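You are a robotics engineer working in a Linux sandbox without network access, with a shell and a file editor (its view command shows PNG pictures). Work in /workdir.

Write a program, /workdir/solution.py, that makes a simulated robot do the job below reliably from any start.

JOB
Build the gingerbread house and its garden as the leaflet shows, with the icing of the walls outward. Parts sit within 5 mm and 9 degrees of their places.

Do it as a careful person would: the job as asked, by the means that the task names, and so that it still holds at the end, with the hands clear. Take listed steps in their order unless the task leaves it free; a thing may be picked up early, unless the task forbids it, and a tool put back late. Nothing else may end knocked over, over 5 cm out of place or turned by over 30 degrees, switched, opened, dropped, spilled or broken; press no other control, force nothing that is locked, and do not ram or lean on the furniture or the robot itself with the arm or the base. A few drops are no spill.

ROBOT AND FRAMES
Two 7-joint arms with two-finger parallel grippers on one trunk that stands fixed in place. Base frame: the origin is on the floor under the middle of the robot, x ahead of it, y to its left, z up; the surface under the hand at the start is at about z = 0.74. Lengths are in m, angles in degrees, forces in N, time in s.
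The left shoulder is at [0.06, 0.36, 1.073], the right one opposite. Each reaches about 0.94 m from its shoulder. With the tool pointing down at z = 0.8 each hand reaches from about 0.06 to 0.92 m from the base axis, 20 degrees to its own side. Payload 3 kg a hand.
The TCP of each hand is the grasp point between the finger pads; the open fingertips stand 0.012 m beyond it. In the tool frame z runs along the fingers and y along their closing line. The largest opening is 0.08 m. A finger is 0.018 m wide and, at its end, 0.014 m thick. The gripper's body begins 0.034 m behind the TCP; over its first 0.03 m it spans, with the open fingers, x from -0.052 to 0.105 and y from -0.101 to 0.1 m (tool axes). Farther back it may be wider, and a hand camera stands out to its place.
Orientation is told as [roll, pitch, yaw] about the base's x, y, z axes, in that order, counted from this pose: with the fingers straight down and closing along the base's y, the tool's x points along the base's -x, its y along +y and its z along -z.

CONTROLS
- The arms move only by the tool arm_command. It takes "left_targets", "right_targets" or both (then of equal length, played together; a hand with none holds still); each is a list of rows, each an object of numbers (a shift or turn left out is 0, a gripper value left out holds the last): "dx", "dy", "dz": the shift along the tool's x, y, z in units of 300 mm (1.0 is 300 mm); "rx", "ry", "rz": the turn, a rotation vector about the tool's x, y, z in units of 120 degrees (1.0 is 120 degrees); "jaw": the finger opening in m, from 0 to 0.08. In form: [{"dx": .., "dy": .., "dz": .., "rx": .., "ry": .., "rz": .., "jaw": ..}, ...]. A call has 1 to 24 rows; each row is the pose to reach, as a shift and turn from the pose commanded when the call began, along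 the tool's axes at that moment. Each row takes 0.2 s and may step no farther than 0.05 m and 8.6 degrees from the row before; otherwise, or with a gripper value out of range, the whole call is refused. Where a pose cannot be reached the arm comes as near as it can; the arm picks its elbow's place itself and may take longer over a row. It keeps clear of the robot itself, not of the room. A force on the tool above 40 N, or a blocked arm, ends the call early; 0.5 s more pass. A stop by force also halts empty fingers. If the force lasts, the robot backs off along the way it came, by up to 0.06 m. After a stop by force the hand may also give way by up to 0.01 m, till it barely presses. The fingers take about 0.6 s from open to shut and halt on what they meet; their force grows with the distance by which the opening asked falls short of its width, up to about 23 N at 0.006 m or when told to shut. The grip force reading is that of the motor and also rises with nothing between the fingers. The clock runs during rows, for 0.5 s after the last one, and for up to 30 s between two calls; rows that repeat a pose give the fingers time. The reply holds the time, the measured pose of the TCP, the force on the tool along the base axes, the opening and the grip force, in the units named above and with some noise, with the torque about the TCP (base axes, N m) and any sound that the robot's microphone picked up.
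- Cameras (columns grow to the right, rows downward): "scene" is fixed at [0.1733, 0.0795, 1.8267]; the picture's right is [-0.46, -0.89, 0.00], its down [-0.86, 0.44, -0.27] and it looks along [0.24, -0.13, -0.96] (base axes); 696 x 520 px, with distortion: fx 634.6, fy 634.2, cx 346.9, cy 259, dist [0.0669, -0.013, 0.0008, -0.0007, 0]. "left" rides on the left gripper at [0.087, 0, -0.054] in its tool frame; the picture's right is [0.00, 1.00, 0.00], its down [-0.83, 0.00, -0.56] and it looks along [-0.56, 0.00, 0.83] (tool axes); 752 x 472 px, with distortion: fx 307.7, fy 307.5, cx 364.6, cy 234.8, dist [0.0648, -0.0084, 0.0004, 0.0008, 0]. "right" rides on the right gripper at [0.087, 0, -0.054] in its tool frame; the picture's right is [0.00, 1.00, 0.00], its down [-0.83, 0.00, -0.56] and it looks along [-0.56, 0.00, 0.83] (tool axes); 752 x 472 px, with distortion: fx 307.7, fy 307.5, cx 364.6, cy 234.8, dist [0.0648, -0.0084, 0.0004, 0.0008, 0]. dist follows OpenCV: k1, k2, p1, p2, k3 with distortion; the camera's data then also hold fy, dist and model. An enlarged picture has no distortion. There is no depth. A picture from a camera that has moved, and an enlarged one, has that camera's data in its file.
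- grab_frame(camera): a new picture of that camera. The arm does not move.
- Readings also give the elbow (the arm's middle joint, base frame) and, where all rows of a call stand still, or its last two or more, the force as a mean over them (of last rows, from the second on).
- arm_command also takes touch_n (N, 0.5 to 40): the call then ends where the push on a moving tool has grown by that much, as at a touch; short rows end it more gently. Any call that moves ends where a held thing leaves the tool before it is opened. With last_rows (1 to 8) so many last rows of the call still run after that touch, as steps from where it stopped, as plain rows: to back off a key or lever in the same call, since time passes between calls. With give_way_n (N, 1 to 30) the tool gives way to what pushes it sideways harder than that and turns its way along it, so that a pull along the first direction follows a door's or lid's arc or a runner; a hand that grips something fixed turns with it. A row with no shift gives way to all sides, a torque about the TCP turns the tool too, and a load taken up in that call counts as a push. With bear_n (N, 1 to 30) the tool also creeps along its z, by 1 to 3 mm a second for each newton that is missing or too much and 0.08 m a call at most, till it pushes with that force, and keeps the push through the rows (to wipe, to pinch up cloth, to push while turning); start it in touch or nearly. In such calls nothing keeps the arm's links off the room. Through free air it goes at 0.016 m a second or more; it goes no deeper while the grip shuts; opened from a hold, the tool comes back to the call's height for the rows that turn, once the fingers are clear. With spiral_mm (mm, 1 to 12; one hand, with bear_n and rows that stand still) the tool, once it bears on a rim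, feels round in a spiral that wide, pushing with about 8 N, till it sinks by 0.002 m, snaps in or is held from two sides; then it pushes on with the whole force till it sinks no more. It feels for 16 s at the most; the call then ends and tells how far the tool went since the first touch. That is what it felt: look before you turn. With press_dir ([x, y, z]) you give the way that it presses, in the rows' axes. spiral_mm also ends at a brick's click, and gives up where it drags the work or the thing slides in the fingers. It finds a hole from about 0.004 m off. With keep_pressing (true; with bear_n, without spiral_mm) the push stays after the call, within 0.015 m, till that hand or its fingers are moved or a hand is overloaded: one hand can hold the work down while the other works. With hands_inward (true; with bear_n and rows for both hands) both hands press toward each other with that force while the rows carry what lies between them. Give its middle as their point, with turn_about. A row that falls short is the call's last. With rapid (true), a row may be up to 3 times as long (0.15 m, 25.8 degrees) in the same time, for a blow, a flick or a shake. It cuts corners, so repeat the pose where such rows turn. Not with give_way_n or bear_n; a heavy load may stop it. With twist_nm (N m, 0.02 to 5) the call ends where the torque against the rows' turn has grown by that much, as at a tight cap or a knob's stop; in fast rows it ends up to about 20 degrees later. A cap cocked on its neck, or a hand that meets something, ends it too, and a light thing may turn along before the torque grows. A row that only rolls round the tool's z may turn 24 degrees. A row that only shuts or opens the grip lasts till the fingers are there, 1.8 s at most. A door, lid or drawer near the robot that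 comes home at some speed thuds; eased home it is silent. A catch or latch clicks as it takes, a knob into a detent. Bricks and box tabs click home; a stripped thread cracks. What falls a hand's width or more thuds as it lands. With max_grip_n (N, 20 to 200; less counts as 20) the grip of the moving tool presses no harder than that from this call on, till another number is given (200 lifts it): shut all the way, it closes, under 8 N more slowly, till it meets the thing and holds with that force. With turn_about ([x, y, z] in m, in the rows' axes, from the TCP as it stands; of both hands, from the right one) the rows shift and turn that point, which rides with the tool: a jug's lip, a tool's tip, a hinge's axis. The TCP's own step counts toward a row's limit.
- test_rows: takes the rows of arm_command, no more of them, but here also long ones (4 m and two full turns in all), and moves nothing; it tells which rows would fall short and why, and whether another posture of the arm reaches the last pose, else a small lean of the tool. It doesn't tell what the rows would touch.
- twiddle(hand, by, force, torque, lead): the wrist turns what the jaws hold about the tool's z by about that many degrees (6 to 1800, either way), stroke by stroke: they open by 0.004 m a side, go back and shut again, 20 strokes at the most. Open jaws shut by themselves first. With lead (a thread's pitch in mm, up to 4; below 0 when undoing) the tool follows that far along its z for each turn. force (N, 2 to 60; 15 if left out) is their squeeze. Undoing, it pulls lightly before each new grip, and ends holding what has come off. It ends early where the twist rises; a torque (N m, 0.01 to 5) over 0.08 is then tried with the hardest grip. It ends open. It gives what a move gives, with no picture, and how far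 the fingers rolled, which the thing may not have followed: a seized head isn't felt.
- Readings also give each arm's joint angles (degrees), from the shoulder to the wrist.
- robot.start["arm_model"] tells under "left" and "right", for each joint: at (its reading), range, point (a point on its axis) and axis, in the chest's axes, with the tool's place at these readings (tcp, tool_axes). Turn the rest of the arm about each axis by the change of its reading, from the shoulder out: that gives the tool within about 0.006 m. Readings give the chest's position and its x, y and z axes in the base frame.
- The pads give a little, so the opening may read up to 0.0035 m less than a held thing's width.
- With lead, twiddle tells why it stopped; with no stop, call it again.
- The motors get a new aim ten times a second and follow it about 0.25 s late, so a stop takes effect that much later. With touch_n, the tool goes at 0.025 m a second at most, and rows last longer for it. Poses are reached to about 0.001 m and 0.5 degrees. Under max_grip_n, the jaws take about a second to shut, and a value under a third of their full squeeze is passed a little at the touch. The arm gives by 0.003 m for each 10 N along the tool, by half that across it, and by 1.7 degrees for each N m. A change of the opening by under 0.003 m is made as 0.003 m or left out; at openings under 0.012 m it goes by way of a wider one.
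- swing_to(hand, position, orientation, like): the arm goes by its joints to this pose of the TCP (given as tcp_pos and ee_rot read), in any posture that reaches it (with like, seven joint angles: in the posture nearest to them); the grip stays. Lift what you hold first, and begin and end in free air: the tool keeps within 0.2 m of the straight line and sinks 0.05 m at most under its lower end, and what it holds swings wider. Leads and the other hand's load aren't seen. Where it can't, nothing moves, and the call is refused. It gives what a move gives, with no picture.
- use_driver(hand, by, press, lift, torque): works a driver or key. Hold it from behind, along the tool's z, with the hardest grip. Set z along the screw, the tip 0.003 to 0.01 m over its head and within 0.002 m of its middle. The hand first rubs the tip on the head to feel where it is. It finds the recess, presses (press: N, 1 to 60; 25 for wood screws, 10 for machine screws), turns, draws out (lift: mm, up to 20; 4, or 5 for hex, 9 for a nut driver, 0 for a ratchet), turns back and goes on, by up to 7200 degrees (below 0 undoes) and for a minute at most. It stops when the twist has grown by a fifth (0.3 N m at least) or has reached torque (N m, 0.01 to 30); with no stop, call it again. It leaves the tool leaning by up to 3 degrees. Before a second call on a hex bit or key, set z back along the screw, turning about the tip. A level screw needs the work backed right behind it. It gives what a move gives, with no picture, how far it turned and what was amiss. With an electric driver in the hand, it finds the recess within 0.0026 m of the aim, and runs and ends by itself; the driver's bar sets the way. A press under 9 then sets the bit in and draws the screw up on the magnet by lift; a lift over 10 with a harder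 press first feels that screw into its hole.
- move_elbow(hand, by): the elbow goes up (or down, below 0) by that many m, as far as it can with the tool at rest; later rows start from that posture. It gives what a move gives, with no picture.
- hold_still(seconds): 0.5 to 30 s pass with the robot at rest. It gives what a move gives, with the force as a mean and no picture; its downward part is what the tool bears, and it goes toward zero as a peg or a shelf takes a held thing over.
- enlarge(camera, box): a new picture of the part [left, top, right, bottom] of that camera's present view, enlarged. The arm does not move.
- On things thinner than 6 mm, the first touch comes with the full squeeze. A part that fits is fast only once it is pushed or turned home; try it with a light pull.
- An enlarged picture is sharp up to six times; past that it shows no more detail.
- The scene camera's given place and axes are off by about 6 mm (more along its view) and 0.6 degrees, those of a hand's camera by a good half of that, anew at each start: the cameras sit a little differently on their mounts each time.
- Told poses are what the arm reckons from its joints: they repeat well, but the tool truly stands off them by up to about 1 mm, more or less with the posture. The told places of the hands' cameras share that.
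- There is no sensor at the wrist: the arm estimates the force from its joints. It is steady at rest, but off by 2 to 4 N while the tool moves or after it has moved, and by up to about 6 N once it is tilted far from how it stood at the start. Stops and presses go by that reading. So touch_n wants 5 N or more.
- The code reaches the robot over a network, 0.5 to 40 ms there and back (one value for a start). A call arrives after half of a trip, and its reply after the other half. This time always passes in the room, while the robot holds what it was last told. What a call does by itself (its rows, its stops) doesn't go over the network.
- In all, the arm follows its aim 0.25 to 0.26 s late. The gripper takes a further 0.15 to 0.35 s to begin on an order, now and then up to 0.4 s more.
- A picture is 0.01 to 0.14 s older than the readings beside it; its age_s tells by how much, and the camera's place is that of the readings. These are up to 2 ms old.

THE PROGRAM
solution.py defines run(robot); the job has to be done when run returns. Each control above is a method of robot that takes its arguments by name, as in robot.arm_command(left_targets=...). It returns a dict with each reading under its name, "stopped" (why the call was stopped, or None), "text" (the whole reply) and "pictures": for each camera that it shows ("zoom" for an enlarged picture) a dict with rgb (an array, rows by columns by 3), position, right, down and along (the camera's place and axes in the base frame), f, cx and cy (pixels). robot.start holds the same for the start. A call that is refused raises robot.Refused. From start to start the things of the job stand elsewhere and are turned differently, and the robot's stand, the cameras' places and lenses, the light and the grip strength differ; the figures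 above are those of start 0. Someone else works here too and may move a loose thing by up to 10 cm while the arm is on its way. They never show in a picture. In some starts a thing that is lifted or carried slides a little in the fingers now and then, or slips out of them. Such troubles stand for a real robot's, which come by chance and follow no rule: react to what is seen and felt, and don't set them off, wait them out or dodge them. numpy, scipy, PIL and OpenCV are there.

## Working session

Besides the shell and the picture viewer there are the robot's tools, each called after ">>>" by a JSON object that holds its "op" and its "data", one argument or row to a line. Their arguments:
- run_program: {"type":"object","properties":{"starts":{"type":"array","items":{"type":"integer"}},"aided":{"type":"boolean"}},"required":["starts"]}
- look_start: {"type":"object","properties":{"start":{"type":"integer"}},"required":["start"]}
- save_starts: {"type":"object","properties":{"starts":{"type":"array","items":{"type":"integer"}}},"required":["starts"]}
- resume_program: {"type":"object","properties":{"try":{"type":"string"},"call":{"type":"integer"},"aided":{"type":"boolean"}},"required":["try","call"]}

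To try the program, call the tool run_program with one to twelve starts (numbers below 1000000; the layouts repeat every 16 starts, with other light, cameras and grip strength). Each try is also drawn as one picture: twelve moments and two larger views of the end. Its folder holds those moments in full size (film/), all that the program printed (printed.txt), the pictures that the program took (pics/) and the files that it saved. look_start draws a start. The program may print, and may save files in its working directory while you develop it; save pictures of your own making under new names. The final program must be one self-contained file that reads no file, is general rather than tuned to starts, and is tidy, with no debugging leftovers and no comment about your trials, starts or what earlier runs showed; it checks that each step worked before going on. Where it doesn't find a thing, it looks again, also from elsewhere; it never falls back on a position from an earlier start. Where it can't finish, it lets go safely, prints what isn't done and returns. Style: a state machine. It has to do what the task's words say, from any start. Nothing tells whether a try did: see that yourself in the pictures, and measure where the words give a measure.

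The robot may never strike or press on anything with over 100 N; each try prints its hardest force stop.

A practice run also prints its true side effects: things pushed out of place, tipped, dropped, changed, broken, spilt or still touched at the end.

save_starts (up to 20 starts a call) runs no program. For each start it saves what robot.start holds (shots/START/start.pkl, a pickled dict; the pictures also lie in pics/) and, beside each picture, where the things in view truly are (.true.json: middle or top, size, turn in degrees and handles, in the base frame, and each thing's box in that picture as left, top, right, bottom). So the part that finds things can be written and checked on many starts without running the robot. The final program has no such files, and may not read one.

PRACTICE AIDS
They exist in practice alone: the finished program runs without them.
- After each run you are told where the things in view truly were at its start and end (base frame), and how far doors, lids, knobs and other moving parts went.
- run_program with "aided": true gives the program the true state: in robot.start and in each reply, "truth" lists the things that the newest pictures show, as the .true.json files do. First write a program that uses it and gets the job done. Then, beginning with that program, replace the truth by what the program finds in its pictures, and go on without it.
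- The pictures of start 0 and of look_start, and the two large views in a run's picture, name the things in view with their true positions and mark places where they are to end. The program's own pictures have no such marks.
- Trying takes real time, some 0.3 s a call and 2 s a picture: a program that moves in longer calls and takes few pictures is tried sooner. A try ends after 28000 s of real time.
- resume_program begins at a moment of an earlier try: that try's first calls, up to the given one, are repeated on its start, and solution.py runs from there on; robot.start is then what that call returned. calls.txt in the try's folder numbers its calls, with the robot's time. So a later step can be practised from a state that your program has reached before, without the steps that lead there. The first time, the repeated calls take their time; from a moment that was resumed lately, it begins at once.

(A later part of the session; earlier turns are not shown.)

```bash
cd /workdir/dev/src; cat 40_parts.py 50_arm.py
```

```text
# ---------------------------------------------------------------------------------------- parts

Hold = namedtuple("Hold", "tool width cost")
Kind = namedtuple("Kind", "name shape holds spins depth drops rests slants", defaults=((),))
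Step = namedtuple("Step", "kind goal entry_turn aside", defaults=(0, 0))


def distance_to(bodies, points):
    """How far the points stay from the bodies, at the least; below zero where they reach into them."""
    return min((moved(inverse(body.pose), points) @ planes[:, :3].T + planes[:, 3]).max(1).min()
               for body in bodies for planes in body.shape.planes)


def hand_bodies(tool, opening):
    return [Body(PALM, tool)] + [Body(FINGER, tool @ side @ frame((0, opening / 2, 0))) for side in (np.eye(4), HALF_TURN)]


def holds(shape, width, places, tilts=(0,), plane=np.eye(4), contact=None):
    """Poses of the tool in the part's frame, closing along the y of the plane.

    Places are (x, z, cost) in that plane.  With a line of contact, a hold costs more the less of it the pads cover.
    """
    found = []
    for (x, z, cost), tilt, side in itertools.product(places, tilts, (np.eye(4), HALF_TURN)):
        tool = plane @ frame((x, 0, z), ry=tilt) @ DOWN @ side
        covered = 12.0
        if contact is not None:
            line = moved(inverse(tool) @ plane, np.linspace(*contact, 21))
            covered = ((np.abs(line[:, 0]) < 8.5) & (np.abs(line[:, 2] - 2.5) < 9)).mean() * norm(line[0] - line[-1])
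        palm, *fingers = hand_bodies(tool, width + 5)
        if covered > 3.5 and distance_to([palm], shape.skin) > 5 and distance_to(fingers, shape.skin) > 1:
            found.append(Hold(tool, width, cost + 2.5 * ramp(covered, 10, 3)))
    return found


def both_ways(shape, width, places, tilts, plane, contact=None):
    """Like holds, and the same mirrored in x."""
    return [hold for sign in (1, -1) for hold in holds(
        shape, width, [(sign * x, z, cost) for x, z, cost in places], [sign * tilt for tilt in tilts], plane, contact)]


def resting(shape, tilt):
    """The pose in which the shape, tilted about its y, touches the ground."""
    return frame((0, 0, -moved(frame(ry=tilt), shape.corners)[:, 2].min()), ry=tilt)


def gumdrop_kind(name, shape):
    """A gumdrop that is let go at one of its slants falls on its foot, or else on its side."""
    axis = ((0, 0, 1), (0, 0, 16))
    grips = (holds(shape, 17.5, [(x, z, x / 8) for x in (0, 4) for z in (15, 18, 21)], (0,), contact=axis)
             + holds(shape, 17.5, [(x, z, x / 20) for x in (0, 4, 7) for z in (15, 18, 21)], (20, 30, 36, 42, 48), contact=axis)
             + holds(shape, 17.5, [(7.5, z, 0.3) for z in (9, 12, 15)], (42, 48, 55, 62, 70, 90, 135), contact=axis)
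             + holds(shape, 17.5, [(9.5, 14, 0.8)], (55, 62, 70), contact=axis)
             + holds(shape, 17.5, [(0, 2, 0.5), (4, 2, 1)], (135, 155, 180), contact=axis)
             + holds(shape, 20, [(x, 6, 1) for x in (0, 4)], plane=frame((0, 0, 10), rx=90)))
    return Kind(name, shape, grips, shape.spins, 6, ((0.8, 0), (2, 0.3), (3.5, 1.5)),
                [resting(shape, tilt) for tilt in (0, 91.8, 180)], [resting(shape, tilt) for tilt in (24, 91.8, 130)])


ONE_WAY = np.eye(4)[None]
ACROSS = frame(rz=90)
SLOT_DROPS = ((1.5, 0), (5, 0.3), (8, 0.8))
RETURN_DROPS = ((0.8, 0), (4, 1), (8, 2))
LYING_PLATE = (frame((0, 0, 4), rx=90), frame((0, 0, 4), rx=-90))


def plate_kind(name, shape, heights, foot, tilts=(0,), spins=ONE_WAY, depth=14, drops=SLOT_DROPS):
    """A plate is held by its faces at one of the heights; if it has fallen over, by its foot's width and height."""
    grips = holds(shape, 8, [(0, z, 0.4 * rank) for rank, z in enumerate(heights)], tilts)
    grips += both_ways(shape, foot[0], [(9.5, foot[1], 0), (11, foot[1], 1.5)], (90,), ACROSS)
    return Kind(name, shape, grips, spins, depth, drops, LYING_PLATE)


FRONT_GABLE = plate_kind("front gable", GABLE, (70, 76), (60, -11.5), (0, 15, -15))
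BACK_GABLE = FRONT_GABLE._replace(name="back gable")
SIDE_WALL = plate_kind("side wall", WALL, (44, 48, 52), (48, -11.5))
TREE_FOOT = plate_kind("lower tree half", LOWER_TREE, (38, 42, 48), (28, -11.5), (0, 15, -15), LOWER_TREE.spins)
TREE_TOP = plate_kind("upper tree half", UPPER_TREE, (62, 65, 68, 71, 74), (62, 1), (0, 15, -15), UPPER_TREE.spins, 33,
                      ((5, 0), (9, 0.2), (13, 0.4), (17, 0.8), (21, 1.5)))
FENCE_PANEL = plate_kind("fence", FENCE, (18, 22, 26, 29, 32), (44, -11.5), (0, 15, -15, 30, -30, 45, -45))
ROOF_PANEL = Kind("roof panel", ROOF,
                  holds(ROOF, 20, [(0, 22, 0)]) + holds(ROOF, 20, [(0, 22, 1)], plane=ACROSS)
                  + holds(ROOF, 20, [(0, 24, 1.2)], (18, -18, 35, -35)),
                  ROOF.spins, 0, ((2.0, 0),), (frame(),))
SUGAR_STICK = Kind("sugar stick", STICK,
                   holds(STICK, 14, [(x, z, cost + abs(z) / 25) for x, cost in ((6, 0), (7.5, 0.6), (9, 2))
                                     for z in (0, -20, 20, -40, 40)], (90,))
                   + holds(STICK, 14, [(9.5, z, 1.5 + abs(z) / 25) for z in (0, -20, 20, -40, 40)], (62, 118)),
                   STICK.spins, 0, ((2.5, 0), (4.5, 0.4), (6.5, 1.5)), (frame((0, 0, 7), ry=90),))
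CANDY_CANE = Kind("candy cane", CANE,
                  holds(CANE, 9.8, [(4, 48, 0), (8, 54, 0.1), (12, 55, 0.3), (17, 54, 0.5), (12, 60, 0.9)], (0, 15, -15, 30, -30))
                  + both_ways(CANE, 33.8, [(0, 47, 0.5)], (10, 20, 30), frame((12, 0, 0), rz=90))
                  + both_ways(CANE, 33.8, [(8.5, 44, 2), (11.5, 45, 3)], (45, 90), frame((12, 0, 0), rz=90))
                  + both_ways(CANE, 9.8, [(8.7, z, 2.5) for z in (-6, 10, 24)], (90,), ACROSS),
                  ONE_WAY, 14, SLOT_DROPS, (frame((0, 0, 4.9), rx=90), frame((0, 0, 4.9), rx=-90)))
LOLLY = Kind("lollipop", LOLLIPOP,
             holds(LOLLIPOP, 10, [(0, 3, 0), (4, 4, 0.3), (-4, 4, 0.3)], (0, 20, -20, 35, -35, 50, -50, 65, -65, 80, -80))
             + both_ways(LOLLIPOP, 29.3, [(0, 0, 0), (9, 0, 0), (11.7, 1, 0), (11.7, 2.5, 0)], (40, 50, 60, 90), ACROSS,
                         ((-5, 0, 0), (5, 0, 0)))
             + [hold for turn, aside in ((25, 0), (45, 1), (60, 5)) for sign in (1, -1)
                for hold in both_ways(LOLLIPOP, 29.3, [(9, aside, 0.5 + aside / 4)], (90,), frame(ry=sign * turn) @ ACROSS)]
             + [hold for roll in (79, 90, 101)
                for hold in both_ways(LOLLIPOP, 4.4, [(9.5, z, 1.5) for z in (-27, -38, -48)], (90,), frame(rz=roll))],
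             LOLLIPOP.spins, 14, ((0, 0), (4, 1), (8, 2)), (frame((0, 0, 5), rx=90), frame((0, 0, 15), ry=77.2)))
RED_DROP = gumdrop_kind("red gumdrop", RED_GUMDROP)
GREEN_DROP = gumdrop_kind("green gumdrop", GREEN_GUMDROP)

# The steps of the leaflet, in the base's frame: x to the right as seen from the garden, y to the back.
# The icing of a plate is on its -y face.  A side wall comes down askew, since it only just fits between the gables.
# A roof panel is let go a little nearer to the ridge, from where it slides against the lips of the gables.
STEPS = [Step(FRONT_GABLE, frame((0, -16, 0))), Step(BACK_GABLE, frame((0, 76, 0), rz=180)),
         Step(SIDE_WALL, frame((42, 30, 0), rz=90), 28), Step(SIDE_WALL, frame((-42, 30, 0), rz=-90), 28),
         Step(ROOF_PANEL, frame((-30.7, 30, 75.1), ry=-35), aside=2.2),
         Step(ROOF_PANEL, frame((30.7, 30, 75.1), ry=35), aside=-2.2),
         Step(SUGAR_STICK, frame((0, 30, 102), rx=90)),
         Step(TREE_FOOT, frame((108, 44, 0))), Step(TREE_FOOT, frame((-108, 44, 0))),
         Step(TREE_TOP, frame((108, 44, 0), rz=90)), Step(TREE_TOP, frame((-108, 44, 0), rz=90)),
         Step(LOLLY, frame((-116, -38, 44.3))),
         Step(CANDY_CANE, frame((-62, -52, 0), rz=180)), Step(CANDY_CANE, frame((62, -52, 0))),
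         Step(RED_DROP, frame((-21, -52, -6))), Step(GREEN_DROP, frame((21, -52, -6))),
         Step(GREEN_DROP, frame((-21, -90, -6))), Step(RED_DROP, frame((21, -90, -6))),
         Step(FENCE_PANEL, frame((98, -90, 0))), Step(FENCE_PANEL, frame((-98, -90, 0)))]
PEGGED = (CANDY_CANE, LOLLY)

# Where the kit keeps its parts, in the frames of the rack and of the board.  Parts with no place lie loose.
RACK_PARTS = [(FRONT_GABLE, frame((42, 55, 0))), (BACK_GABLE, frame((-42, 110, 0))),
              (TREE_TOP, frame((70, 110, -14))), (TREE_TOP, frame((-70, 55, -14)))]
RACK_PARTS += [(kind, frame((x, y, 0))) for kind, y in ((SIDE_WALL, 0), (TREE_FOOT, -55), (FENCE_PANEL, -110))
               for x in (53, -53)]
BOARD_PARTS = [(CANDY_CANE, frame((-80, -65.5, 0), ry=3)), (CANDY_CANE, frame((56, -65.5, 0), ry=3)),
               (ROOF_PANEL, None), (ROOF_PANEL, None), (SUGAR_STICK, None), (LOLLY, frame((0, -65.5, 44.8))),
               (RED_DROP, None), (RED_DROP, None), (GREEN_DROP, None), (GREEN_DROP, None)]


class Part(Body):
    """A part of the kit: where it is believed to be, the slab that it stands in and the step that it has done."""

    def __init__(self, kind, slab, pose):
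        super().__init__(kind.shape, pose)
        self.kind, self.slab, self.step, self.detours = kind, slab, None, 0

    @property
    def marks(self):
        return moved(self.pose, self.shape.core)

    @property
    def foot(self):
        """The end of the part that goes into a hole; else its middle."""
        return moved(self.pose, (0, 0, self.shape.corners[:, 2].min())) if self.kind.depth else self.centre

    @property
    def mouth(self):
        """The part's axes, at the height of the top of the slab that it stands in."""
        return shifted(self.pose, self.pose[:3, 2] * (self.slab.pose[2, 3] - self.pose[2, 3]))

    @property
    def pegged(self):
        return any(self.kind is kind for kind in PEGGED)


def refine(kind, pose, views, scene, floor, again=True):
    """The best fit of a loose part near a pose; where the part could rest flat on the ground, that is preferred."""
    shape, free = kind.shape, fit(Body(kind.shape, pose), views, scene)
    turn, sink, doubt = (181, 15, 0.2) if shape.radius < 20 else (25, 7, 0.05)
    centre, rests, scores = moved(free.pose, shape.centre), [], [(free.quality - doubt, free)]
    options = [frame(rz=yaw) @ rest for rest in kind.rests for yaw in range(0, 360, 5)]
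    for rest in sorted(options, key=lambda option: difference(shape, option, free.pose)[1]):
        if difference(shape, rest, free.pose)[1] < turn and all(difference(shape, rest, old)[1] > 40 for old in rests):
            rests.append(rest)
    for rest, level in itertools.product(rests, np.unique(floor(centre + box((-4, 4), (-4, 4), (0,))))):
        middle = moved(rest, shape.centre)
        if abs(level + middle[2] - centre[2]) < sink:
            rest = shifted(rest, np.r_[centre[:2] - middle[:2], level])
            found = fit(Body(shape, rest), views, scene, (5, 5, 0.6, 0.3, 0.3, 25), (5, 3.5, 2, 1.5),
                        frame(moved(rest, shape.centre)))
            scores.append((found.quality - 0.1 * (rest[2, 2] < -0.9), found))
    best = max(scores, key=lambda pair: pair[0])[1]
    if again and difference(shape, best.pose, free.pose)[0] > 2.5:
        return refine(kind, best.pose, views, scene, floor, False)
    return best


# ----------------------------------------------------------------------------------------- arms

class Setback(Exception):
    """A step did not go as planned."""


class Chain:
    """The joints of an arm: where they put the tool, and which of their angles put it at a pose."""

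    EASE = np.array([0, 10, 0, 110, 0, 65, -45.0])
    GIVE = np.array([100, 80, 80, 80, 110, 90, 170.0])
    SEEDS = np.array([(q3 / -2, 15, q3, 110, q5, 65, q7) for q3, q5 in ((0, 0), (50, -70), (-50, 70), (30, 70), (-30, -70))
                      for q7 in (-160, -45, 70)])

    def __init__(self, model, chest):
        self.zero = np.array(model["at"])
        self.low, self.high = np.array(model["range"]).T
        self.axes = unit(np.array(model["axis"])) @ chest[:3, :3].T
        self.points = moved(chest, 1000 * np.array(model["point"]))
        self.tool = chest @ told_pose(model["tcp"], model["tool_axes"])
        self.crosses = np.cross(np.eye(3), self.axes[:, None])

    def forward(self, joints):
        """The tool's poses, and the points and axes of the joints, for rows of joint angles."""
        turns = np.radians(joints - self.zero)[..., None, None]
        turns = np.eye(3) + np.sin(turns) * self.crosses + (1 - np.cos(turns)) * (self.crosses @ self.crosses)
        pose, points, axes = np.tile(np.eye(4), (len(joints), 1, 1)), [], []
        for k in range(7):
            points.append(pose[:, :3, :3] @ self.points[k] + pose[:, :3, 3])
            axes.append(pose[:, :3, :3] @ self.axes[k])
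            pose[:, :3, :3] = pose[:, :3, :3] @ turns[:, k]
            pose[:, :3, 3] = points[k] - pose[:, :3, :3] @ self.points[k]
        return pose @ self.tool, np.stack(points, 1), np.stack(axes, 1)

    def strain(self, joints):
        """How awkward each posture is."""
        room = np.minimum(joints - self.low, self.high - joints)
        return (((joints - self.EASE) / self.GIVE) ** 2 + 3 * ramp(room, 28, 0) ** 2).sum(-1)

    def solve(self, goal, joints, relax):
        """Steers rows of joint angles to the pose, easing their strain if told to; also tells which got there."""
        for left in range(30 if relax else 10, -1, -1):
            pose, points, axes = self.forward(joints)
            slopes = np.concatenate([np.cross(axes, pose[:, None, :3, 3] - points) / 300, axes], 2)
            miss = np.c_[(goal[:3, 3] - pose[:, :3, 3]) / 300,
                         Rotation.from_matrix(goal[:3, :3] @ pose[:, :3, :3].transpose(0, 2, 1)).as_rotvec()]
            square = slopes.transpose(0, 2, 1) @ slopes
            drift = np.zeros_like(joints)
            if relax and left > 4:
                nudge = np.eye(7) * 0.5
                drift = np.clip(6 * (self.strain(joints[:, None] - nudge) - self.strain(joints[:, None] + nudge)), -0.2, 0.2)
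            step = np.linalg.solve(square + 0.002 * np.eye(6), miss[..., None] - slopes.transpose(0, 2, 1) @ drift[..., None])
            step = np.degrees((slopes @ step)[..., 0] + drift)
            joints = np.clip(joints + step / np.maximum(np.abs(step).max(1, keepdims=True) / 25, 1), self.low + 3, self.high - 3)
        return joints, (norm(miss) < 0.004) & (np.linalg.eigvalsh(square)[:, 0] > 0.07 ** 2)

    def follow(self, joints, goal):
        """The posture that an arm would come to on a straight way to the goal, or None."""
        joints, reached = self.solve(goal, joints[None], False)
        return joints[0] if reached[0] else None

    def spheres(self, joints):
        """Balls that hold the arm from the elbow to the flange, as centres for each posture, and radii."""
        pose, points, _ = self.forward(joints)
        elbow, wrist = points[:, 3], points[:, 4]
        centres = [elbow + share * (wrist - elbow) for share in (0, 0.25, 0.5, 0.75, 1)]
        centres = np.concatenate([np.stack(centres, 1), moved(pose, [(0, 0, -215), (0, 0, -150)])], 1)
        return centres, np.array([95, 95, 80, 75, 72, 62, 60.0])


def told_pose(position, axes):
    pose = frame(1000 * np.array(position))
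    pose[:3, :3] = Rotation.from_matrix(np.array(axes).T).as_matrix()
    return pose


class Rig:
    """The robot, its latest readings and its two arms."""

    def __init__(self, robot):
        self.robot, self.readings = robot, robot.start
        self.arms = [Arm(self, "left"), Arm(self, "right")]

    def call(self, control, **arguments):
        try:
            reply = getattr(self.robot, control)(**arguments)
        except self.robot.Refused as refusal:
            raise Setback(f"{control} was refused: {refusal}") from refusal
        if "left_tcp_pos" in reply:
            self.readings = reply
        return reply


class Arm:
    """One arm with its gripper and its camera.

    Its load is the part that it holds, at the pose held in the tool's frame.  Its mishaps are the poses
    of the tool at which something has gone wrong in the present step.
    """

    def __init__(self, rig, name):
        self.rig, self.name, self.side = rig, name, 1 if name == "left" else -1
        start = rig.readings
        self.chain = Chain(start["arm_model"][name], told_pose(start["chest position"], start["chest axes"]))
        self.picture = start["pictures"][name]
        self.shift, self.gain = np.zeros(3), np.ones(3)
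        self.load, self.held, self.pinched, self.mishaps = None, None, 0.0, []
        self.mount = inverse(self.tool) @ told_pose(self.picture["position"],
                                                    [self.picture[axis] for axis in ("right", "down", "along")])

    def reading(self, name):
        return np.array(self.rig.readings[f"{self.name}_{name}"], float)

    @property
    def tool(self):
        return frame(1000 * self.reading("tcp_pos") + self.shift, *self.reading("ee_rot")) @ DOWN

    @property
    def joints(self):
        return self.reading("joint angles")

    @property
    def opening(self):
        return 1000 * float(self.reading("grip_width"))

    @property
    def squeeze(self):
        return float(self.reading("gripper_force"))

    @property
    def other(self):
        return self.rig.arms[self.side > 0]

    def command(self, rows, **options):
        return self.rig.call("arm_command", **{f"{self.name}_targets": rows}, **options)["stopped"]

    def grip(self, opening):
        """Sets the opening.  The force limit is lifted near the shut end, where it would make the jaws hunt."""
        self.command([{"jaw": float(np.clip(opening, 0, 80)) / 1000}] * 3, max_grip_n=20 if opening > 10 else 200)

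    def pinch(self, width):
        """Closes on a thing of this width just firmly enough to carry it, since the parts are soft or brittle."""
        self.grip(width - (3.7 if width > 12 else 2.45))
        if self.squeeze < (6.5 if 12 > width and self.opening > width - 0.8 else 3.5):
            self.grip(width - 6.7)
        self.pinched = self.opening

    def gripping(self):
        """Whether something is still between the fingers.  A grip that has gone slack is tightened first."""
        if self.squeeze < 2.5 and self.opening > self.pinched - 2.5:
            self.grip(self.opening - 5)
        return self.squeeze > 1.5 and self.opening > self.pinched - 2.5

    def stands_at(self, goal):
        miss = offset(self.tool, goal)
        return norm(miss[:3]) < 5 and norm(miss[3:]) < 3

    def rows(self, goal, pace, lead=None):
        """The rows of a straight move to the goal; with a lead, the first row goes to that pose."""
        first, last = np.zeros(6) if lead is None else offset(self.tool, lead), offset(self.tool, goal)
        count = int(np.ceil(max(norm((last - first)[:3]) / pace, norm((last - first)[3:]) / 6, 1)))
        steps = np.linspace(first, last, count + 1)[lead is None:] / (300, 300, 300, 120, 120, 120)
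        return [dict(zip(("dx", "dy", "dz", "rx", "ry", "rz"), step.tolist())) for step in steps]

    def glide(self, goal, pace=20.0, touch=None, lead=None):
        """Moves straight to the goal, by pace in each row.  Returns whether nothing stopped it."""
        for _ in range(8):
            rows = self.rows(goal, pace, lead)
            if self.command(rows[:24], **({"touch_n": touch} if touch else {})):
                return False
            if len(rows) <= 24:
                break
            lead = None
        return True

    def move(self, goal, pace=20.0, touch=None):
        """Like glide, where the way should be free."""
        if not (self.glide(goal, pace, touch) and self.stands_at(goal)):
            raise Setback(f"the {self.name} hand was held up")

    def swing(self, joints):
        """Swings to a posture.  Returns whether the robot knew a way there."""
        goal = self.chain.forward(joints[None])[0][0]
        turn = Rotation.from_matrix((goal @ DOWN)[:3, :3]).as_euler("xyz", degrees=True)
        try:
            reply = self.rig.call("swing_to", hand=self.name, position=((goal[:3, 3] - self.shift) / 1000).tolist(),
                                  orientation=turn.tolist(), like=joints.tolist())
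        except Setback:
            return False
        if reply["stopped"]:
            raise Setback(f"the {self.name} arm was stopped: {reply['stopped']}")
        return True

    def camera(self, tool):
        """The camera as it would stand with the tool at a pose."""
        return Camera(self.picture, tool @ self.mount,
                      hand_bodies(tool, self.opening) + hand_bodies(self.other.tool, self.other.opening))

    def look(self, point=None, radius=None):
        """Takes a picture; with a point, an enlarged one that shows the given radius round it."""
        self.rig.call("hold_still", seconds=0.5)
        camera, picture = self.camera(self.tool), None
        if point is not None:
            half = max(radius * camera.focus[0] / norm(point - camera.origin), camera.size[1] / 8)
            half = half * camera.size / camera.size[1]
            if half[1] < camera.size[1] / 2.6:
                middle = np.clip(camera.project(point)[0], half, camera.size - half)
                window = np.r_[middle - half, middle + half].astype(int).tolist()
                picture = self.rig.call("enlarge", camera=self.name, box=window)["pictures"]["zoom"]
        picture = picture or self.rig.call("grab_frame", camera=self.name)["pictures"][self.name]
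        return View(picture, camera.pose, camera.hands, self.gain)
```

```bash
cd /workdir/dev; cat src/20_shapes.py; cat w27.py; cat sim.py; cat debug.py
```

```text
# --------------------------------------------------------------------------------------- shapes

GINGER, WOOD, RED, GREEN, YELLOW, WHITE, DARK = (1 << bit for bit in range(7))
STRIPED = RED | WHITE

Rim = namedtuple("Rim", "point tangent outward faces colour")


class Shape:
    """A solid made of convex pieces, each a cloud of corners with a colour, and of dark holes in its top.

    It looks the same after each of spins equal turns about its z.
    """

    def __init__(self, pieces, holes=(), spins=1, spacing=2.5, rim_above=-np.inf):
        self.pieces = [np.asarray(corners, float) for corners, _ in pieces]
        self.colours = np.array([colour for _, colour in pieces])
        self.corners = np.vstack(self.pieces)
        self.centre = (self.corners.min(0) + self.corners.max(0)) / 2
        self.radius = norm(self.corners - self.centre).max()
        self.holes = holes
        self.spins = np.array([frame(rz=360 * k / spins) for k in range(spins)])
        self.hulls = [ConvexHull(corners) for corners in self.pieces]
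        self.planes = [np.unique(hull.equations.round(5), axis=0) for hull in self.hulls]
        samples = [sample for hull, colour in zip(self.hulls, self.colours)
                   for sample in self._edges(hull, colour, spacing) if sample[0][2] > rim_above]
        samples += [sample for hole in holes for sample in self._hole(hole)]
        self.rim = Rim(*(np.array(column) for column in zip(*samples)))
        self.core, self.core_colour = self._core()

    @staticmethod
    def _edges(hull, colour, spacing):
        for face, (corners, neighbours) in enumerate(zip(hull.simplices, hull.neighbors)):
            for opposite, other in enumerate(neighbours):
                normals = hull.equations[[face, other], :3]
                if other > face and normals[0] @ normals[1] < 0.9999:
                    a, b = hull.points[np.delete(corners, opposite)]
                    for point in along(a, b, spacing):
                        yield point, unit(b - a), normals.sum(0), normals, colour

    @staticmethod
    def _hole(outline):
        for a, b in zip(outline, np.roll(outline, -1, 0)):
            outward = np.cross(unit(b - a), UP)
            for point in along(a, b, 3.0):
                yield point, unit(b - a), outward, (UP - 1.5 * outward, -UP), DARK

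    def _core(self):
        """Points spread through the solid, with their colours."""
        random = np.random.default_rng(0)
        share = np.array([hull.area for hull in self.hulls])
        points, colours = [], []
        for corners, planes, colour, count in zip(self.pieces, self.planes, self.colours, 80 * share / share.sum()):
            cloud = random.uniform(corners.min(0), corners.max(0), (2000, 3))
            cloud = cloud[(cloud @ planes[:, :3].T + planes[:, 3]).max(1) < -1.0]
            gap = norm(cloud - cloud.mean(0))
            for _ in range(max(int(count), 6)):
                points.append(cloud[np.argmax(gap)])
                colours.append(colour)
                gap = np.minimum(gap, norm(cloud - points[-1]))
        return np.array(points), np.array(colours)

    def squashed(self, axis, ratio):
        """The shape as it is when pressed to a share of its width along an axis."""
        return Shape([(corners + (ratio - 1) * np.outer((corners - self.centre) @ axis, axis), colour)
                      for corners, colour in zip(self.pieces, self.colours)], spins=len(self.spins))

    @cached_property
    def skin(self):
        """The corners, and points along the edges and over the faces."""
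        faces = [along(start, end, 5.0) for hull in self.hulls for a, b, c in hull.points[hull.simplices]
                 for start, end in zip(np.linspace(a, b, 24), np.linspace(a, c, 24))]
        return np.vstack([thinned(self.corners, 2.0), thinned(self.rim.point, 3.5), thinned(np.vstack(faces), 8.0)])


class Body:
    """A shape at a pose."""

    def __init__(self, shape, pose=None):
        self.shape, self.pose = shape, pose

    @property
    def centre(self):
        return moved(self.pose, self.shape.centre)


def difference(shape, pose, other):
    """How far the shape's middle is shifted between two poses, and the least angle by which it is turned."""
    shift = norm(moved(pose, shape.centre) - moved(other, shape.centre))
    if len(shape.spins) > 2:
        turn = angle(pose[:3, 2], other[:3, 2])
        return shift, min(turn, 180 - turn) if shape is STICK else turn
    return shift, min(norm(offset(pose @ spin, other)[3:]) for spin in shape.spins)


def along(a, b, spacing):
    count = max(1, int(round(norm(b - a) / spacing)))
    return a + (np.arange(count)[:, None] + 0.5) / count * (b - a)


def thinned(points, spacing):
    return points[np.unique(np.round(points / spacing), axis=0, return_index=True)[1]]


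def box(xs, ys, zs):
    return np.array(list(itertools.product(xs, ys, zs)), float)


def turned(profile, sides=20):
    """The corners of a solid of revolution about z, from (radius, height) pairs."""
    turns = np.arange(sides) * 2 * np.pi / sides
    return np.array([(r * np.cos(a), r * np.sin(a), z) for r, z in profile for a in turns])


def rod(a, b, radius):
    axis = unit(np.subtract(b, a))
    side = unit(np.cross(axis, (0.0, 1.0, 0.0)))
    ring = turned([(radius, 0)], 12) @ np.array([side, np.cross(axis, side), axis])
    return np.vstack([ring + a, ring + b])


def slab(half_x, half_y, radius, bottom, top=0.0):
    ring = turned([(radius, bottom), (radius, top)], 16) @ frame(rz=11.25)[:3, :3]
    return ring + np.sign(ring) * (half_x - radius, half_y - radius, 0)


def biscuit(middles, sides=(), tab=None):
    """A plate in the xz plane, from the right halves of its middle pieces and from its pieces on the right."""
    outlines = [[(sign * x, z) for x, z in half for sign in (1, -1)] for half in middles]
    outlines += [[(sign * x, z) for x, z in side] for side in sides for sign in (1, -1)]
    pieces = [[(x, y, z) for x, z in outline for y in (-4, 4)] for outline in outlines]
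    if tab:
        pieces.append(np.vstack([box((-tab, tab), (-4, 4), (0, -11)), box((3 - tab, tab - 3), (-1.5, 1.5), (-14,))]))
    return Shape([(corners, GINGER) for corners in pieces], spins=2)


def slot(x, y, half_x, half_y):
    return np.array([(x + i * half_x, y + j * half_y, -1.3) for i, j in ((1, 1), (-1, 1), (-1, -1), (1, -1))])


def bore(x, y, radius):
    return turned([(radius, -1.3)], 16 if radius > 4 else 10) + (x, y, 0)


def cane():
    bend = [(12 - 12 * np.cos(a), 0, 46 + 12 * np.sin(a)) for a in np.linspace(0, np.pi, 7)]
    spine = np.array([(0, 0, -14)] + bend + [(24, 0, 39.5)], float)
    return Shape([(rod(a - unit(b - a) * (a[2] > 0), b, 4.9), STRIPED) for a, b in zip(spine, spine[1:])])


GABLE = biscuit([[(46, 0), (46, 63.3), (2.2, 94)]],
                [[(46, 38), (58.5, 45.5), (56, 56.3), (46, 63.3)],
                 [(58.5, 45.5), (66.5, 57.5), (61, 61.5), (56, 56.3)]], tab=30)
WALL = biscuit([[(41, 0), (41, 60)]], tab=24)
FENCE = biscuit([[(38, 0), (38, 24)]], [[(x - 9.5, 24), (x + 9.5, 24), (x, 32)] for x in (9.5, 28.5)], tab=22)
LOWER_TREE = biscuit([[(31, 0), (31, 2), (17, 22)], [(25.5, 22), (20, 31)]],
                     [[(4.6, 31), (20, 31), (12, 44), (4.6, 44)], [(4.6, 44), (19.5, 44), (7.3, 64), (4.6, 64)]], tab=14)
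UPPER_TREE = biscuit([[(20, 31), (12, 44)], [(19.5, 44), (0.3, 76)]],
                     [[(4.6, 0), (31, 0), (31, 2), (17, 22), (4.6, 22)], [(4.6, 22), (25.5, 22), (20, 31), (4.6, 31)]])
ROOF = Shape([(turned([(10, 7), (10, 19.5), (8, 22)]), RED), (box((-33, 33), (-62, 62), (0, 7)), GINGER)],
             spins=2)
STICK = Shape([(turned([(7, -60), (7, 60)]), STRIPED)], spins=24)
CANE = cane()
LOLLIPOP = Shape([(moved(frame(rx=90), turned([(13, -5), (15, -3), (15, 3), (13, 5)], 28)), YELLOW),
                  (turned([(1.2, -58), (2.2, -56.8), (2.2, -14)], 10), WHITE)], spins=2)
GUMDROP_PROFILE = [(8.5, 0), (9, 1), (8.6, 14), (7.8, 17.5), (6.2, 20)]
RED_GUMDROP = Shape([(turned(GUMDROP_PROFILE), RED)], spins=24)
GREEN_GUMDROP = Shape([(turned(GUMDROP_PROFILE), GREEN)], spins=24)

WALL_FACE = box(np.arange(-34, 35, 1.5), (-4.1,), np.arange(6, 55, 1.5))

BASE_HOLES = ([slot(0, y, 30.5, 4.25) for y in (-16, 76)] + [bore(-116, -38, 2.8)]
              + [hole for side in (-1, 1) for hole in (
                  slot(42 * side, 30, 4.25, 24.5), slot(108 * side, 44, 14.5, 4.25), slot(98 * side, -90, 22.5, 4.25),
                  bore(21 * side, -52, 9.7), bore(21 * side, -90, 9.7), bore(62 * side, -52, 5.1))])
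BASE_HEIGHT, TRAY_HEIGHT = 20.0, 18.0
BASE = Shape([(slab(146.8, 106.8, 15, -BASE_HEIGHT), WHITE), (slab(150, 110, 15, -BASE_HEIGHT, -15), WHITE)],
             BASE_HOLES, spacing=8, rim_above=-0.1)
RACK = Shape([(slab(110, 145, 8, -TRAY_HEIGHT), WOOD)], spacing=6)
BOARD = Shape([(slab(110, 145, 8, -TRAY_HEIGHT), WOOD)]
              + [(box((x - 4, x + 4), (y - 2.5, y + 2.5), (0, 8)), 0) for x in (-45, 45) for y in (-27.5, -8.5)],
              spacing=6)
LEAFLET = Shape([([(x, y, z) for x in (-230, 230) for y, z in ((0, 0), (120, 275), (150, 275), (260, 0))], WHITE)],
                spacing=50)
NEIGHBOURS = Shape([(box((-700, -160), (-250, 400), (-TRAY_HEIGHT, 60)), 0)], spacing=200)

FINGER = Shape([(box((-9, 9), (0, 14.5), (-7, 12)), DARK),
                (np.vstack([box((-9, 9), (2, 15), (-7,)), box((-10.5, 10.5), (2, 26), (-25, -34))]), WHITE)])
PALM = Shape([(np.vstack([box((-19, 19), (-101, 101), (-34,)), box((-31, 31), (-101, 101), (-100, -110))]), WHITE),
              (box((-52, -20), (-16, 16), (-46, -82)), DARK),
              ([(x, y, -h) for x, h in ((76, 62), (97, 49), (111, 69), (91, 83)) for y in (-14, 14)], DARK),
              ([(x, y, -h) for x, h in ((25, 88), (25, 102), (80, 66), (90, 80)) for y in (-10, 10)], DARK),
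              (turned([(46, -105), (46, -160)], 12), WHITE)], spacing=4)
"""world as recorded at a fit: W(run, idx)"""
from show import *
from sim import Fake
def W(run,k):
    d,R=load(run); r=Fake(); r.start=R['start']; j=Job(r); w=j.world; rec=R['rec'][k]
    w.leaflets=[Body(LEAFLET,p) for n,p in R['leaflets']]
    kinds={}
    for kd,_ in RACK_PARTS+BOARD_PARTS: kinds[[n for n,v in vars(sol).items() if v is kd.shape][0]]=kd
    L=rec['scene']+[(rec['name'],rec['pose'])]
    for n,p in L:
        if n in('BASE','RACK','BOARD'): getattr(w,n.lower()).pose=p
    for n,p in L:
        if n in kinds:
            q=Part(kinds[n],None,p); q.slab=w.holder(q); w.parts.append(q)
            for s in STEPS:
                if s.kind.shape is q.shape and difference(q.shape,p,w.base.pose@s.goal)[0]<5: q.step=s; q.slab=w.base
    for a,(m,s,g) in zip(w.arms,R['arms']): a.mount,a.shift,a.gain=m,s,g
    return j,d,R
def first(run,name,n=0):
    d,R=load(run); return [k for k,r in enumerate(R['rec']) if r['name']==name][n]
def py(T): return np.r_[T[:3,3],Rotation.from_matrix(T[:3,:3]).as_euler('xyz',degrees=True)].round(1)
"""offline worlds from the survey-only runs 021/022"""
from off import *
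import glob,sol
class Fake:
    class Refused(Exception): pass
def world(lay):
    d=glob.glob(f'/workdir/runs/02[12]_start{32+lay}')[0]; R=pickle.load(open(d+'/rec.pkl','rb'))
    r=Fake(); r.start=R['start']; j=Job(r); w=j.world
    for s,(n,p) in zip(w.slabs,R['slabs']): s.pose=p
    w.leaflets=[Body(LEAFLET,p) for n,p in R['leaflets']]
    kinds={k.name:k for k,_ in RACK_PARTS+BOARD_PARTS}
    for i,((n,p,_),h) in enumerate(zip(R['parts'],R['homes'])):
        w.parts.append(Part(kinds[n],(w.rack if i<10 else w.board) if h else None,p))
    if os.path.exists('/workdir/dev/refined.pkl'):
        for i,p in pickle.load(open('/workdir/dev/refined.pkl','rb'))[lay].items(): w.parts[i].pose=p
    return j
def topview(w,size=1.0,x=(250,800),y=(-650,250)):
    im=np.zeros((int((x[1]-x[0])*size),int((y[1]-y[0])*size),3),np.uint8)+40
    col={GINGER:(30,80,160),WOOD:(120,170,210),RED:(0,0,255),GREEN:(0,200,0),YELLOW:(0,230,255),WHITE:(230,230,230),STRIPED:(200,120,255),0:(60,60,60),DARK:(0,0,0)}
    P=[(moved(b.pose,c),k) for b in w.leaflets+w.scene() for c,k in zip(b.shape.pieces,b.shape.colours)]
    for c,k in sorted(P,key=lambda e:e[0][:,2].max()):
        cv2.fillConvexPoly(im,cv2.convexHull(np.int32(np.c_[y[1]-c[:,1],x[1]-c[:,0]]*size)),col[k])
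    return im
if __name__=='__main__':
    ims=[]
    for lay in range(16):
        w=world(lay).world; ims.append(label(topview(w,.5,(250,800),(-620,180)),str(lay)))
        print(lay,[p.kind.name for p in w.parts if p.pose is None],[f'{p.kind.name[:3]}:{p.centre[2]-740:.0f}/{angle(p.pose[:3,2],UP):.0f}' for p in w.parts[14:] if p.pose is not None])
    grid(ims,4)
# ---- development only
import pickle, time, traceback, sys, warnings
warnings.filterwarnings('ignore',message='Gimbal')
_LOG=open('log.txt','w',buffering=1); _REC=[]; _VIEWS={}; _N=[0]; _JOB=[None]; _TRUTH=[[]]; _STATE=['']
_NAMES={id(v):k for k,v in list(globals().items()) if isinstance(v,Shape)}
np.set_printoptions(precision=1,suppress=True,linewidth=200)
def _py(T): return np.r_[T[:3,3],Rotation.from_matrix(T[:3,:3]).as_euler('xyz',degrees=True)]
def _log(*a): print(*a,file=_LOG)
def _idx(j): return -1 if j is None or j.step is None else [s is j.step for s in STEPS].index(True)
def _pack(bs): return [(_NAMES[id(b.shape)],b.pose.copy()) for b in bs]
_sq=Shape.squashed; _KEEP=[]
def _squashed(self,axis,ratio):
    n=_sq(self,axis,ratio); _NAMES[id(n)]=_NAMES[id(self)]; _KEEP.append(n); n.sq=(axis.copy(),ratio); return n
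Shape.squashed=_squashed
_call=Rig.call
def _rcall(self,control,**kw):
    _N[0]+=1
    try: r=_call(self,control,**kw)
    except Setback as e:
        _N[0]-=1; _log('   REFUSED',_N[0],str(e)[:100],{k:np.round(v,3).tolist() if k!='hand' else v for k,v in kw.items() if 'targets' not in k},[a.joints.tolist() for a in self.arms]); raise
    if r.get('truth'): _TRUTH[0]=r['truth']
    if r.get('stopped'): _log('   STOP',_N[0],control,r['stopped'][:200].replace('stopped in row','row'),[np.round(r[h+'_wrist_force'],1) for h in('left','right')])
    snd=[l for l in r.get('text','').split('\n') if 'sound' in l.lower() or 'heard' in l.lower()]
    if snd: _log('   SOUND',_N[0],snd)
    return r
Rig.call=_rcall
_look=Arm.look
def _alook(self,*a,**k):
    v=_look(self,*a,**k); v.n=_N[0]; v.arm=self; v.truth=_TRUTH[0]; return v
Arm.look=_alook
_fit=fit
def fit(body,views,scene,*a,**k):
    f=_fit(body,views,scene,*a,**k); who=sys._getframe(1).f_code.co_name
    if who=='refine': _RF.append(f); return f
    if who=='fit_either': who=sys._getframe(2).f_code.co_name
    if who=='<genexpr>': who='rival'
    if who!='fits' and not (who=='rival' and f.quality<.5): _note(who,body,views,scene,f)
    return f
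def _note(who,body,views,scene,f):
    nm=_NAMES[id(body.shape)]; c=moved(f.pose,body.shape.centre)
    _REC.append(dict(who=who,step=_idx(_JOB[0]),state=_STATE[0],name=nm,sq=getattr(body.shape,'sq',None),start=body.pose.copy(),pose=f.pose,q=f.quality,scene=_pack(scene),
        views=[dict(n=v.n,pose=v.pose.copy(),focus=v.focus,middle=v.middle,lens=v.lens,hands=_pack(v.hands),gain=v.arm.gain) for v in views]))
    P=moved(f.pose,body.shape.corners); mid=(P.min(0)+P.max(0))/2
    tr=[(np.array(t['centre'])*1000-mid,t.get('tilt')) for t in views[-1].truth if 'centre' in t and norm(np.array(t['centre'])*1000-mid)<9 and who!='anchor'][:1]
    _log(f'   #{len(_REC)-1} {who} {nm} v{[v.n for v in views]} q={f.quality:.2f}/{f.last:.2f} s{f.support:.0f} d={offset(body.pose,f.pose)}',*(['T',*tr[0]] if tr else []))
_refine=refine; _RF=[]
def refine(kind,pose,views,scene,floor,again=True):
    _RF.clear(); f=_refine(kind,pose,views,scene,floor,again); _note('refine',Body(kind.shape,pose),views,scene,f)
    _log('      at',_py(f.pose),'rivals',[(round(float(g.quality),2),round(float(angle(g.pose[:3,2],f.pose[:3,2])))) for g in sorted(_RF,key=lambda g:-g.quality) if angle(g.pose[:3,2],f.pose[:3,2])>30][:2]); return f
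_face=World.face
def _wface(self,part,views):
    p=part.pose; _face(self,part,views)
    if part.pose is not p: _log('   NOTE FLIPPED',part.kind.name)
World.face=_wface
def _wrap(name):
    m=getattr(Job,name)
    def w(self):
        _JOB[0]=self; _STATE[0]=name; t=time.process_time(); n=_N[0]
        if name!='next': _log(f'{_idx(self)} {name.upper()} call {n} clock {self.world.rig.readings["clock"]:.0f}')
        try: r=m(self)
        except Setback as e:
            _log('   SETBACK',e); raise
        finally:
            if time.process_time()-t>3: _log(f'   cpu {time.process_time()-t:.1f}')
        if name=='plan' and r is State.PICK:
            p=self.route; _log(f'   {self.part.kind.name} {p.arm.name} cost {p.cost:.1f} w {p.hold.width} hold {_py(p.hold.tool@DOWN)} gap {p.pick.gap} tool {_py(p.pick.tool@DOWN)}')
            if not p.target.step: _log(f'   NOTE detour({self.part.kind.name}{" in hole" if p.target.slab else ""})')
        if name=='pick' and r is State.CARRY: _log(f'   opening {self.arm.opening:.1f} squeeze {self.arm.squeeze:.0f} width {self.route.hold.width}')
        if name=='carry': _log(f'   cost {self.stance.cost:.1f} gap {self.stance.gap} drop {self.stance.drop} height {self.height} tool {_py(self.stance.tool@DOWN)}')
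        if name=='verify': _log('   placed',np.round(difference(self.part.shape,self.part.pose,self.world.base.pose@self.step.goal),1),'short',round(self.short,1))
        if name=='measure': _log('   held',offset(inverse(self.route.hold.tool),self.arm.held))
        if name=='next' and _idx(self)>=_STOP: return State.PARK
        if r is State.PARK and name!='inspect' and self.step is not None and _SKIP and not (self.arm and self.arm.load):
            _log('   NOTE SKIPPED'); _SKIPS.append(1); self.candidates()[0].step=self.step; self.inspections=9
            if len(_SKIPS)<3 and _idx(self)>5: return State.NEXT
        return r
    setattr(Job,name,w)
_STOP=99; _SKIP=True; _SKIPS=[]; Job.PATIENCE=9
for _s in State:
    if _s is not State.DONE: _wrap(_s.name.lower())
_print=print
def print(*a,**k):
    if k: _print(*a,**k)
    elif 'longer' in str(a[0]): _log('   NOTE',*a)
def run(robot):
    try: Job(robot).run()
    except Exception:
        _log(traceback.format_exc()); _print(traceback.format_exc()[-600:])
    finally:
        j=_JOB[0]; _log('END calls',_N[0],'cpu',round(time.process_time()))
        pickle.dump(dict(rec=_REC,parts=[(p.kind.name,p.pose,p.step is not None) for p in j.world.parts],slabs=_pack([s for s in j.world.slabs if s.pose is not None]),leaflets=_pack(j.world.leaflets),
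            arms=[(a.mount,a.shift,a.gain) for a in j.world.arms],start=dict(robot.start),homes=[p.slab is not None for p in j.world.parts]),open('rec.pkl','wb'))
```

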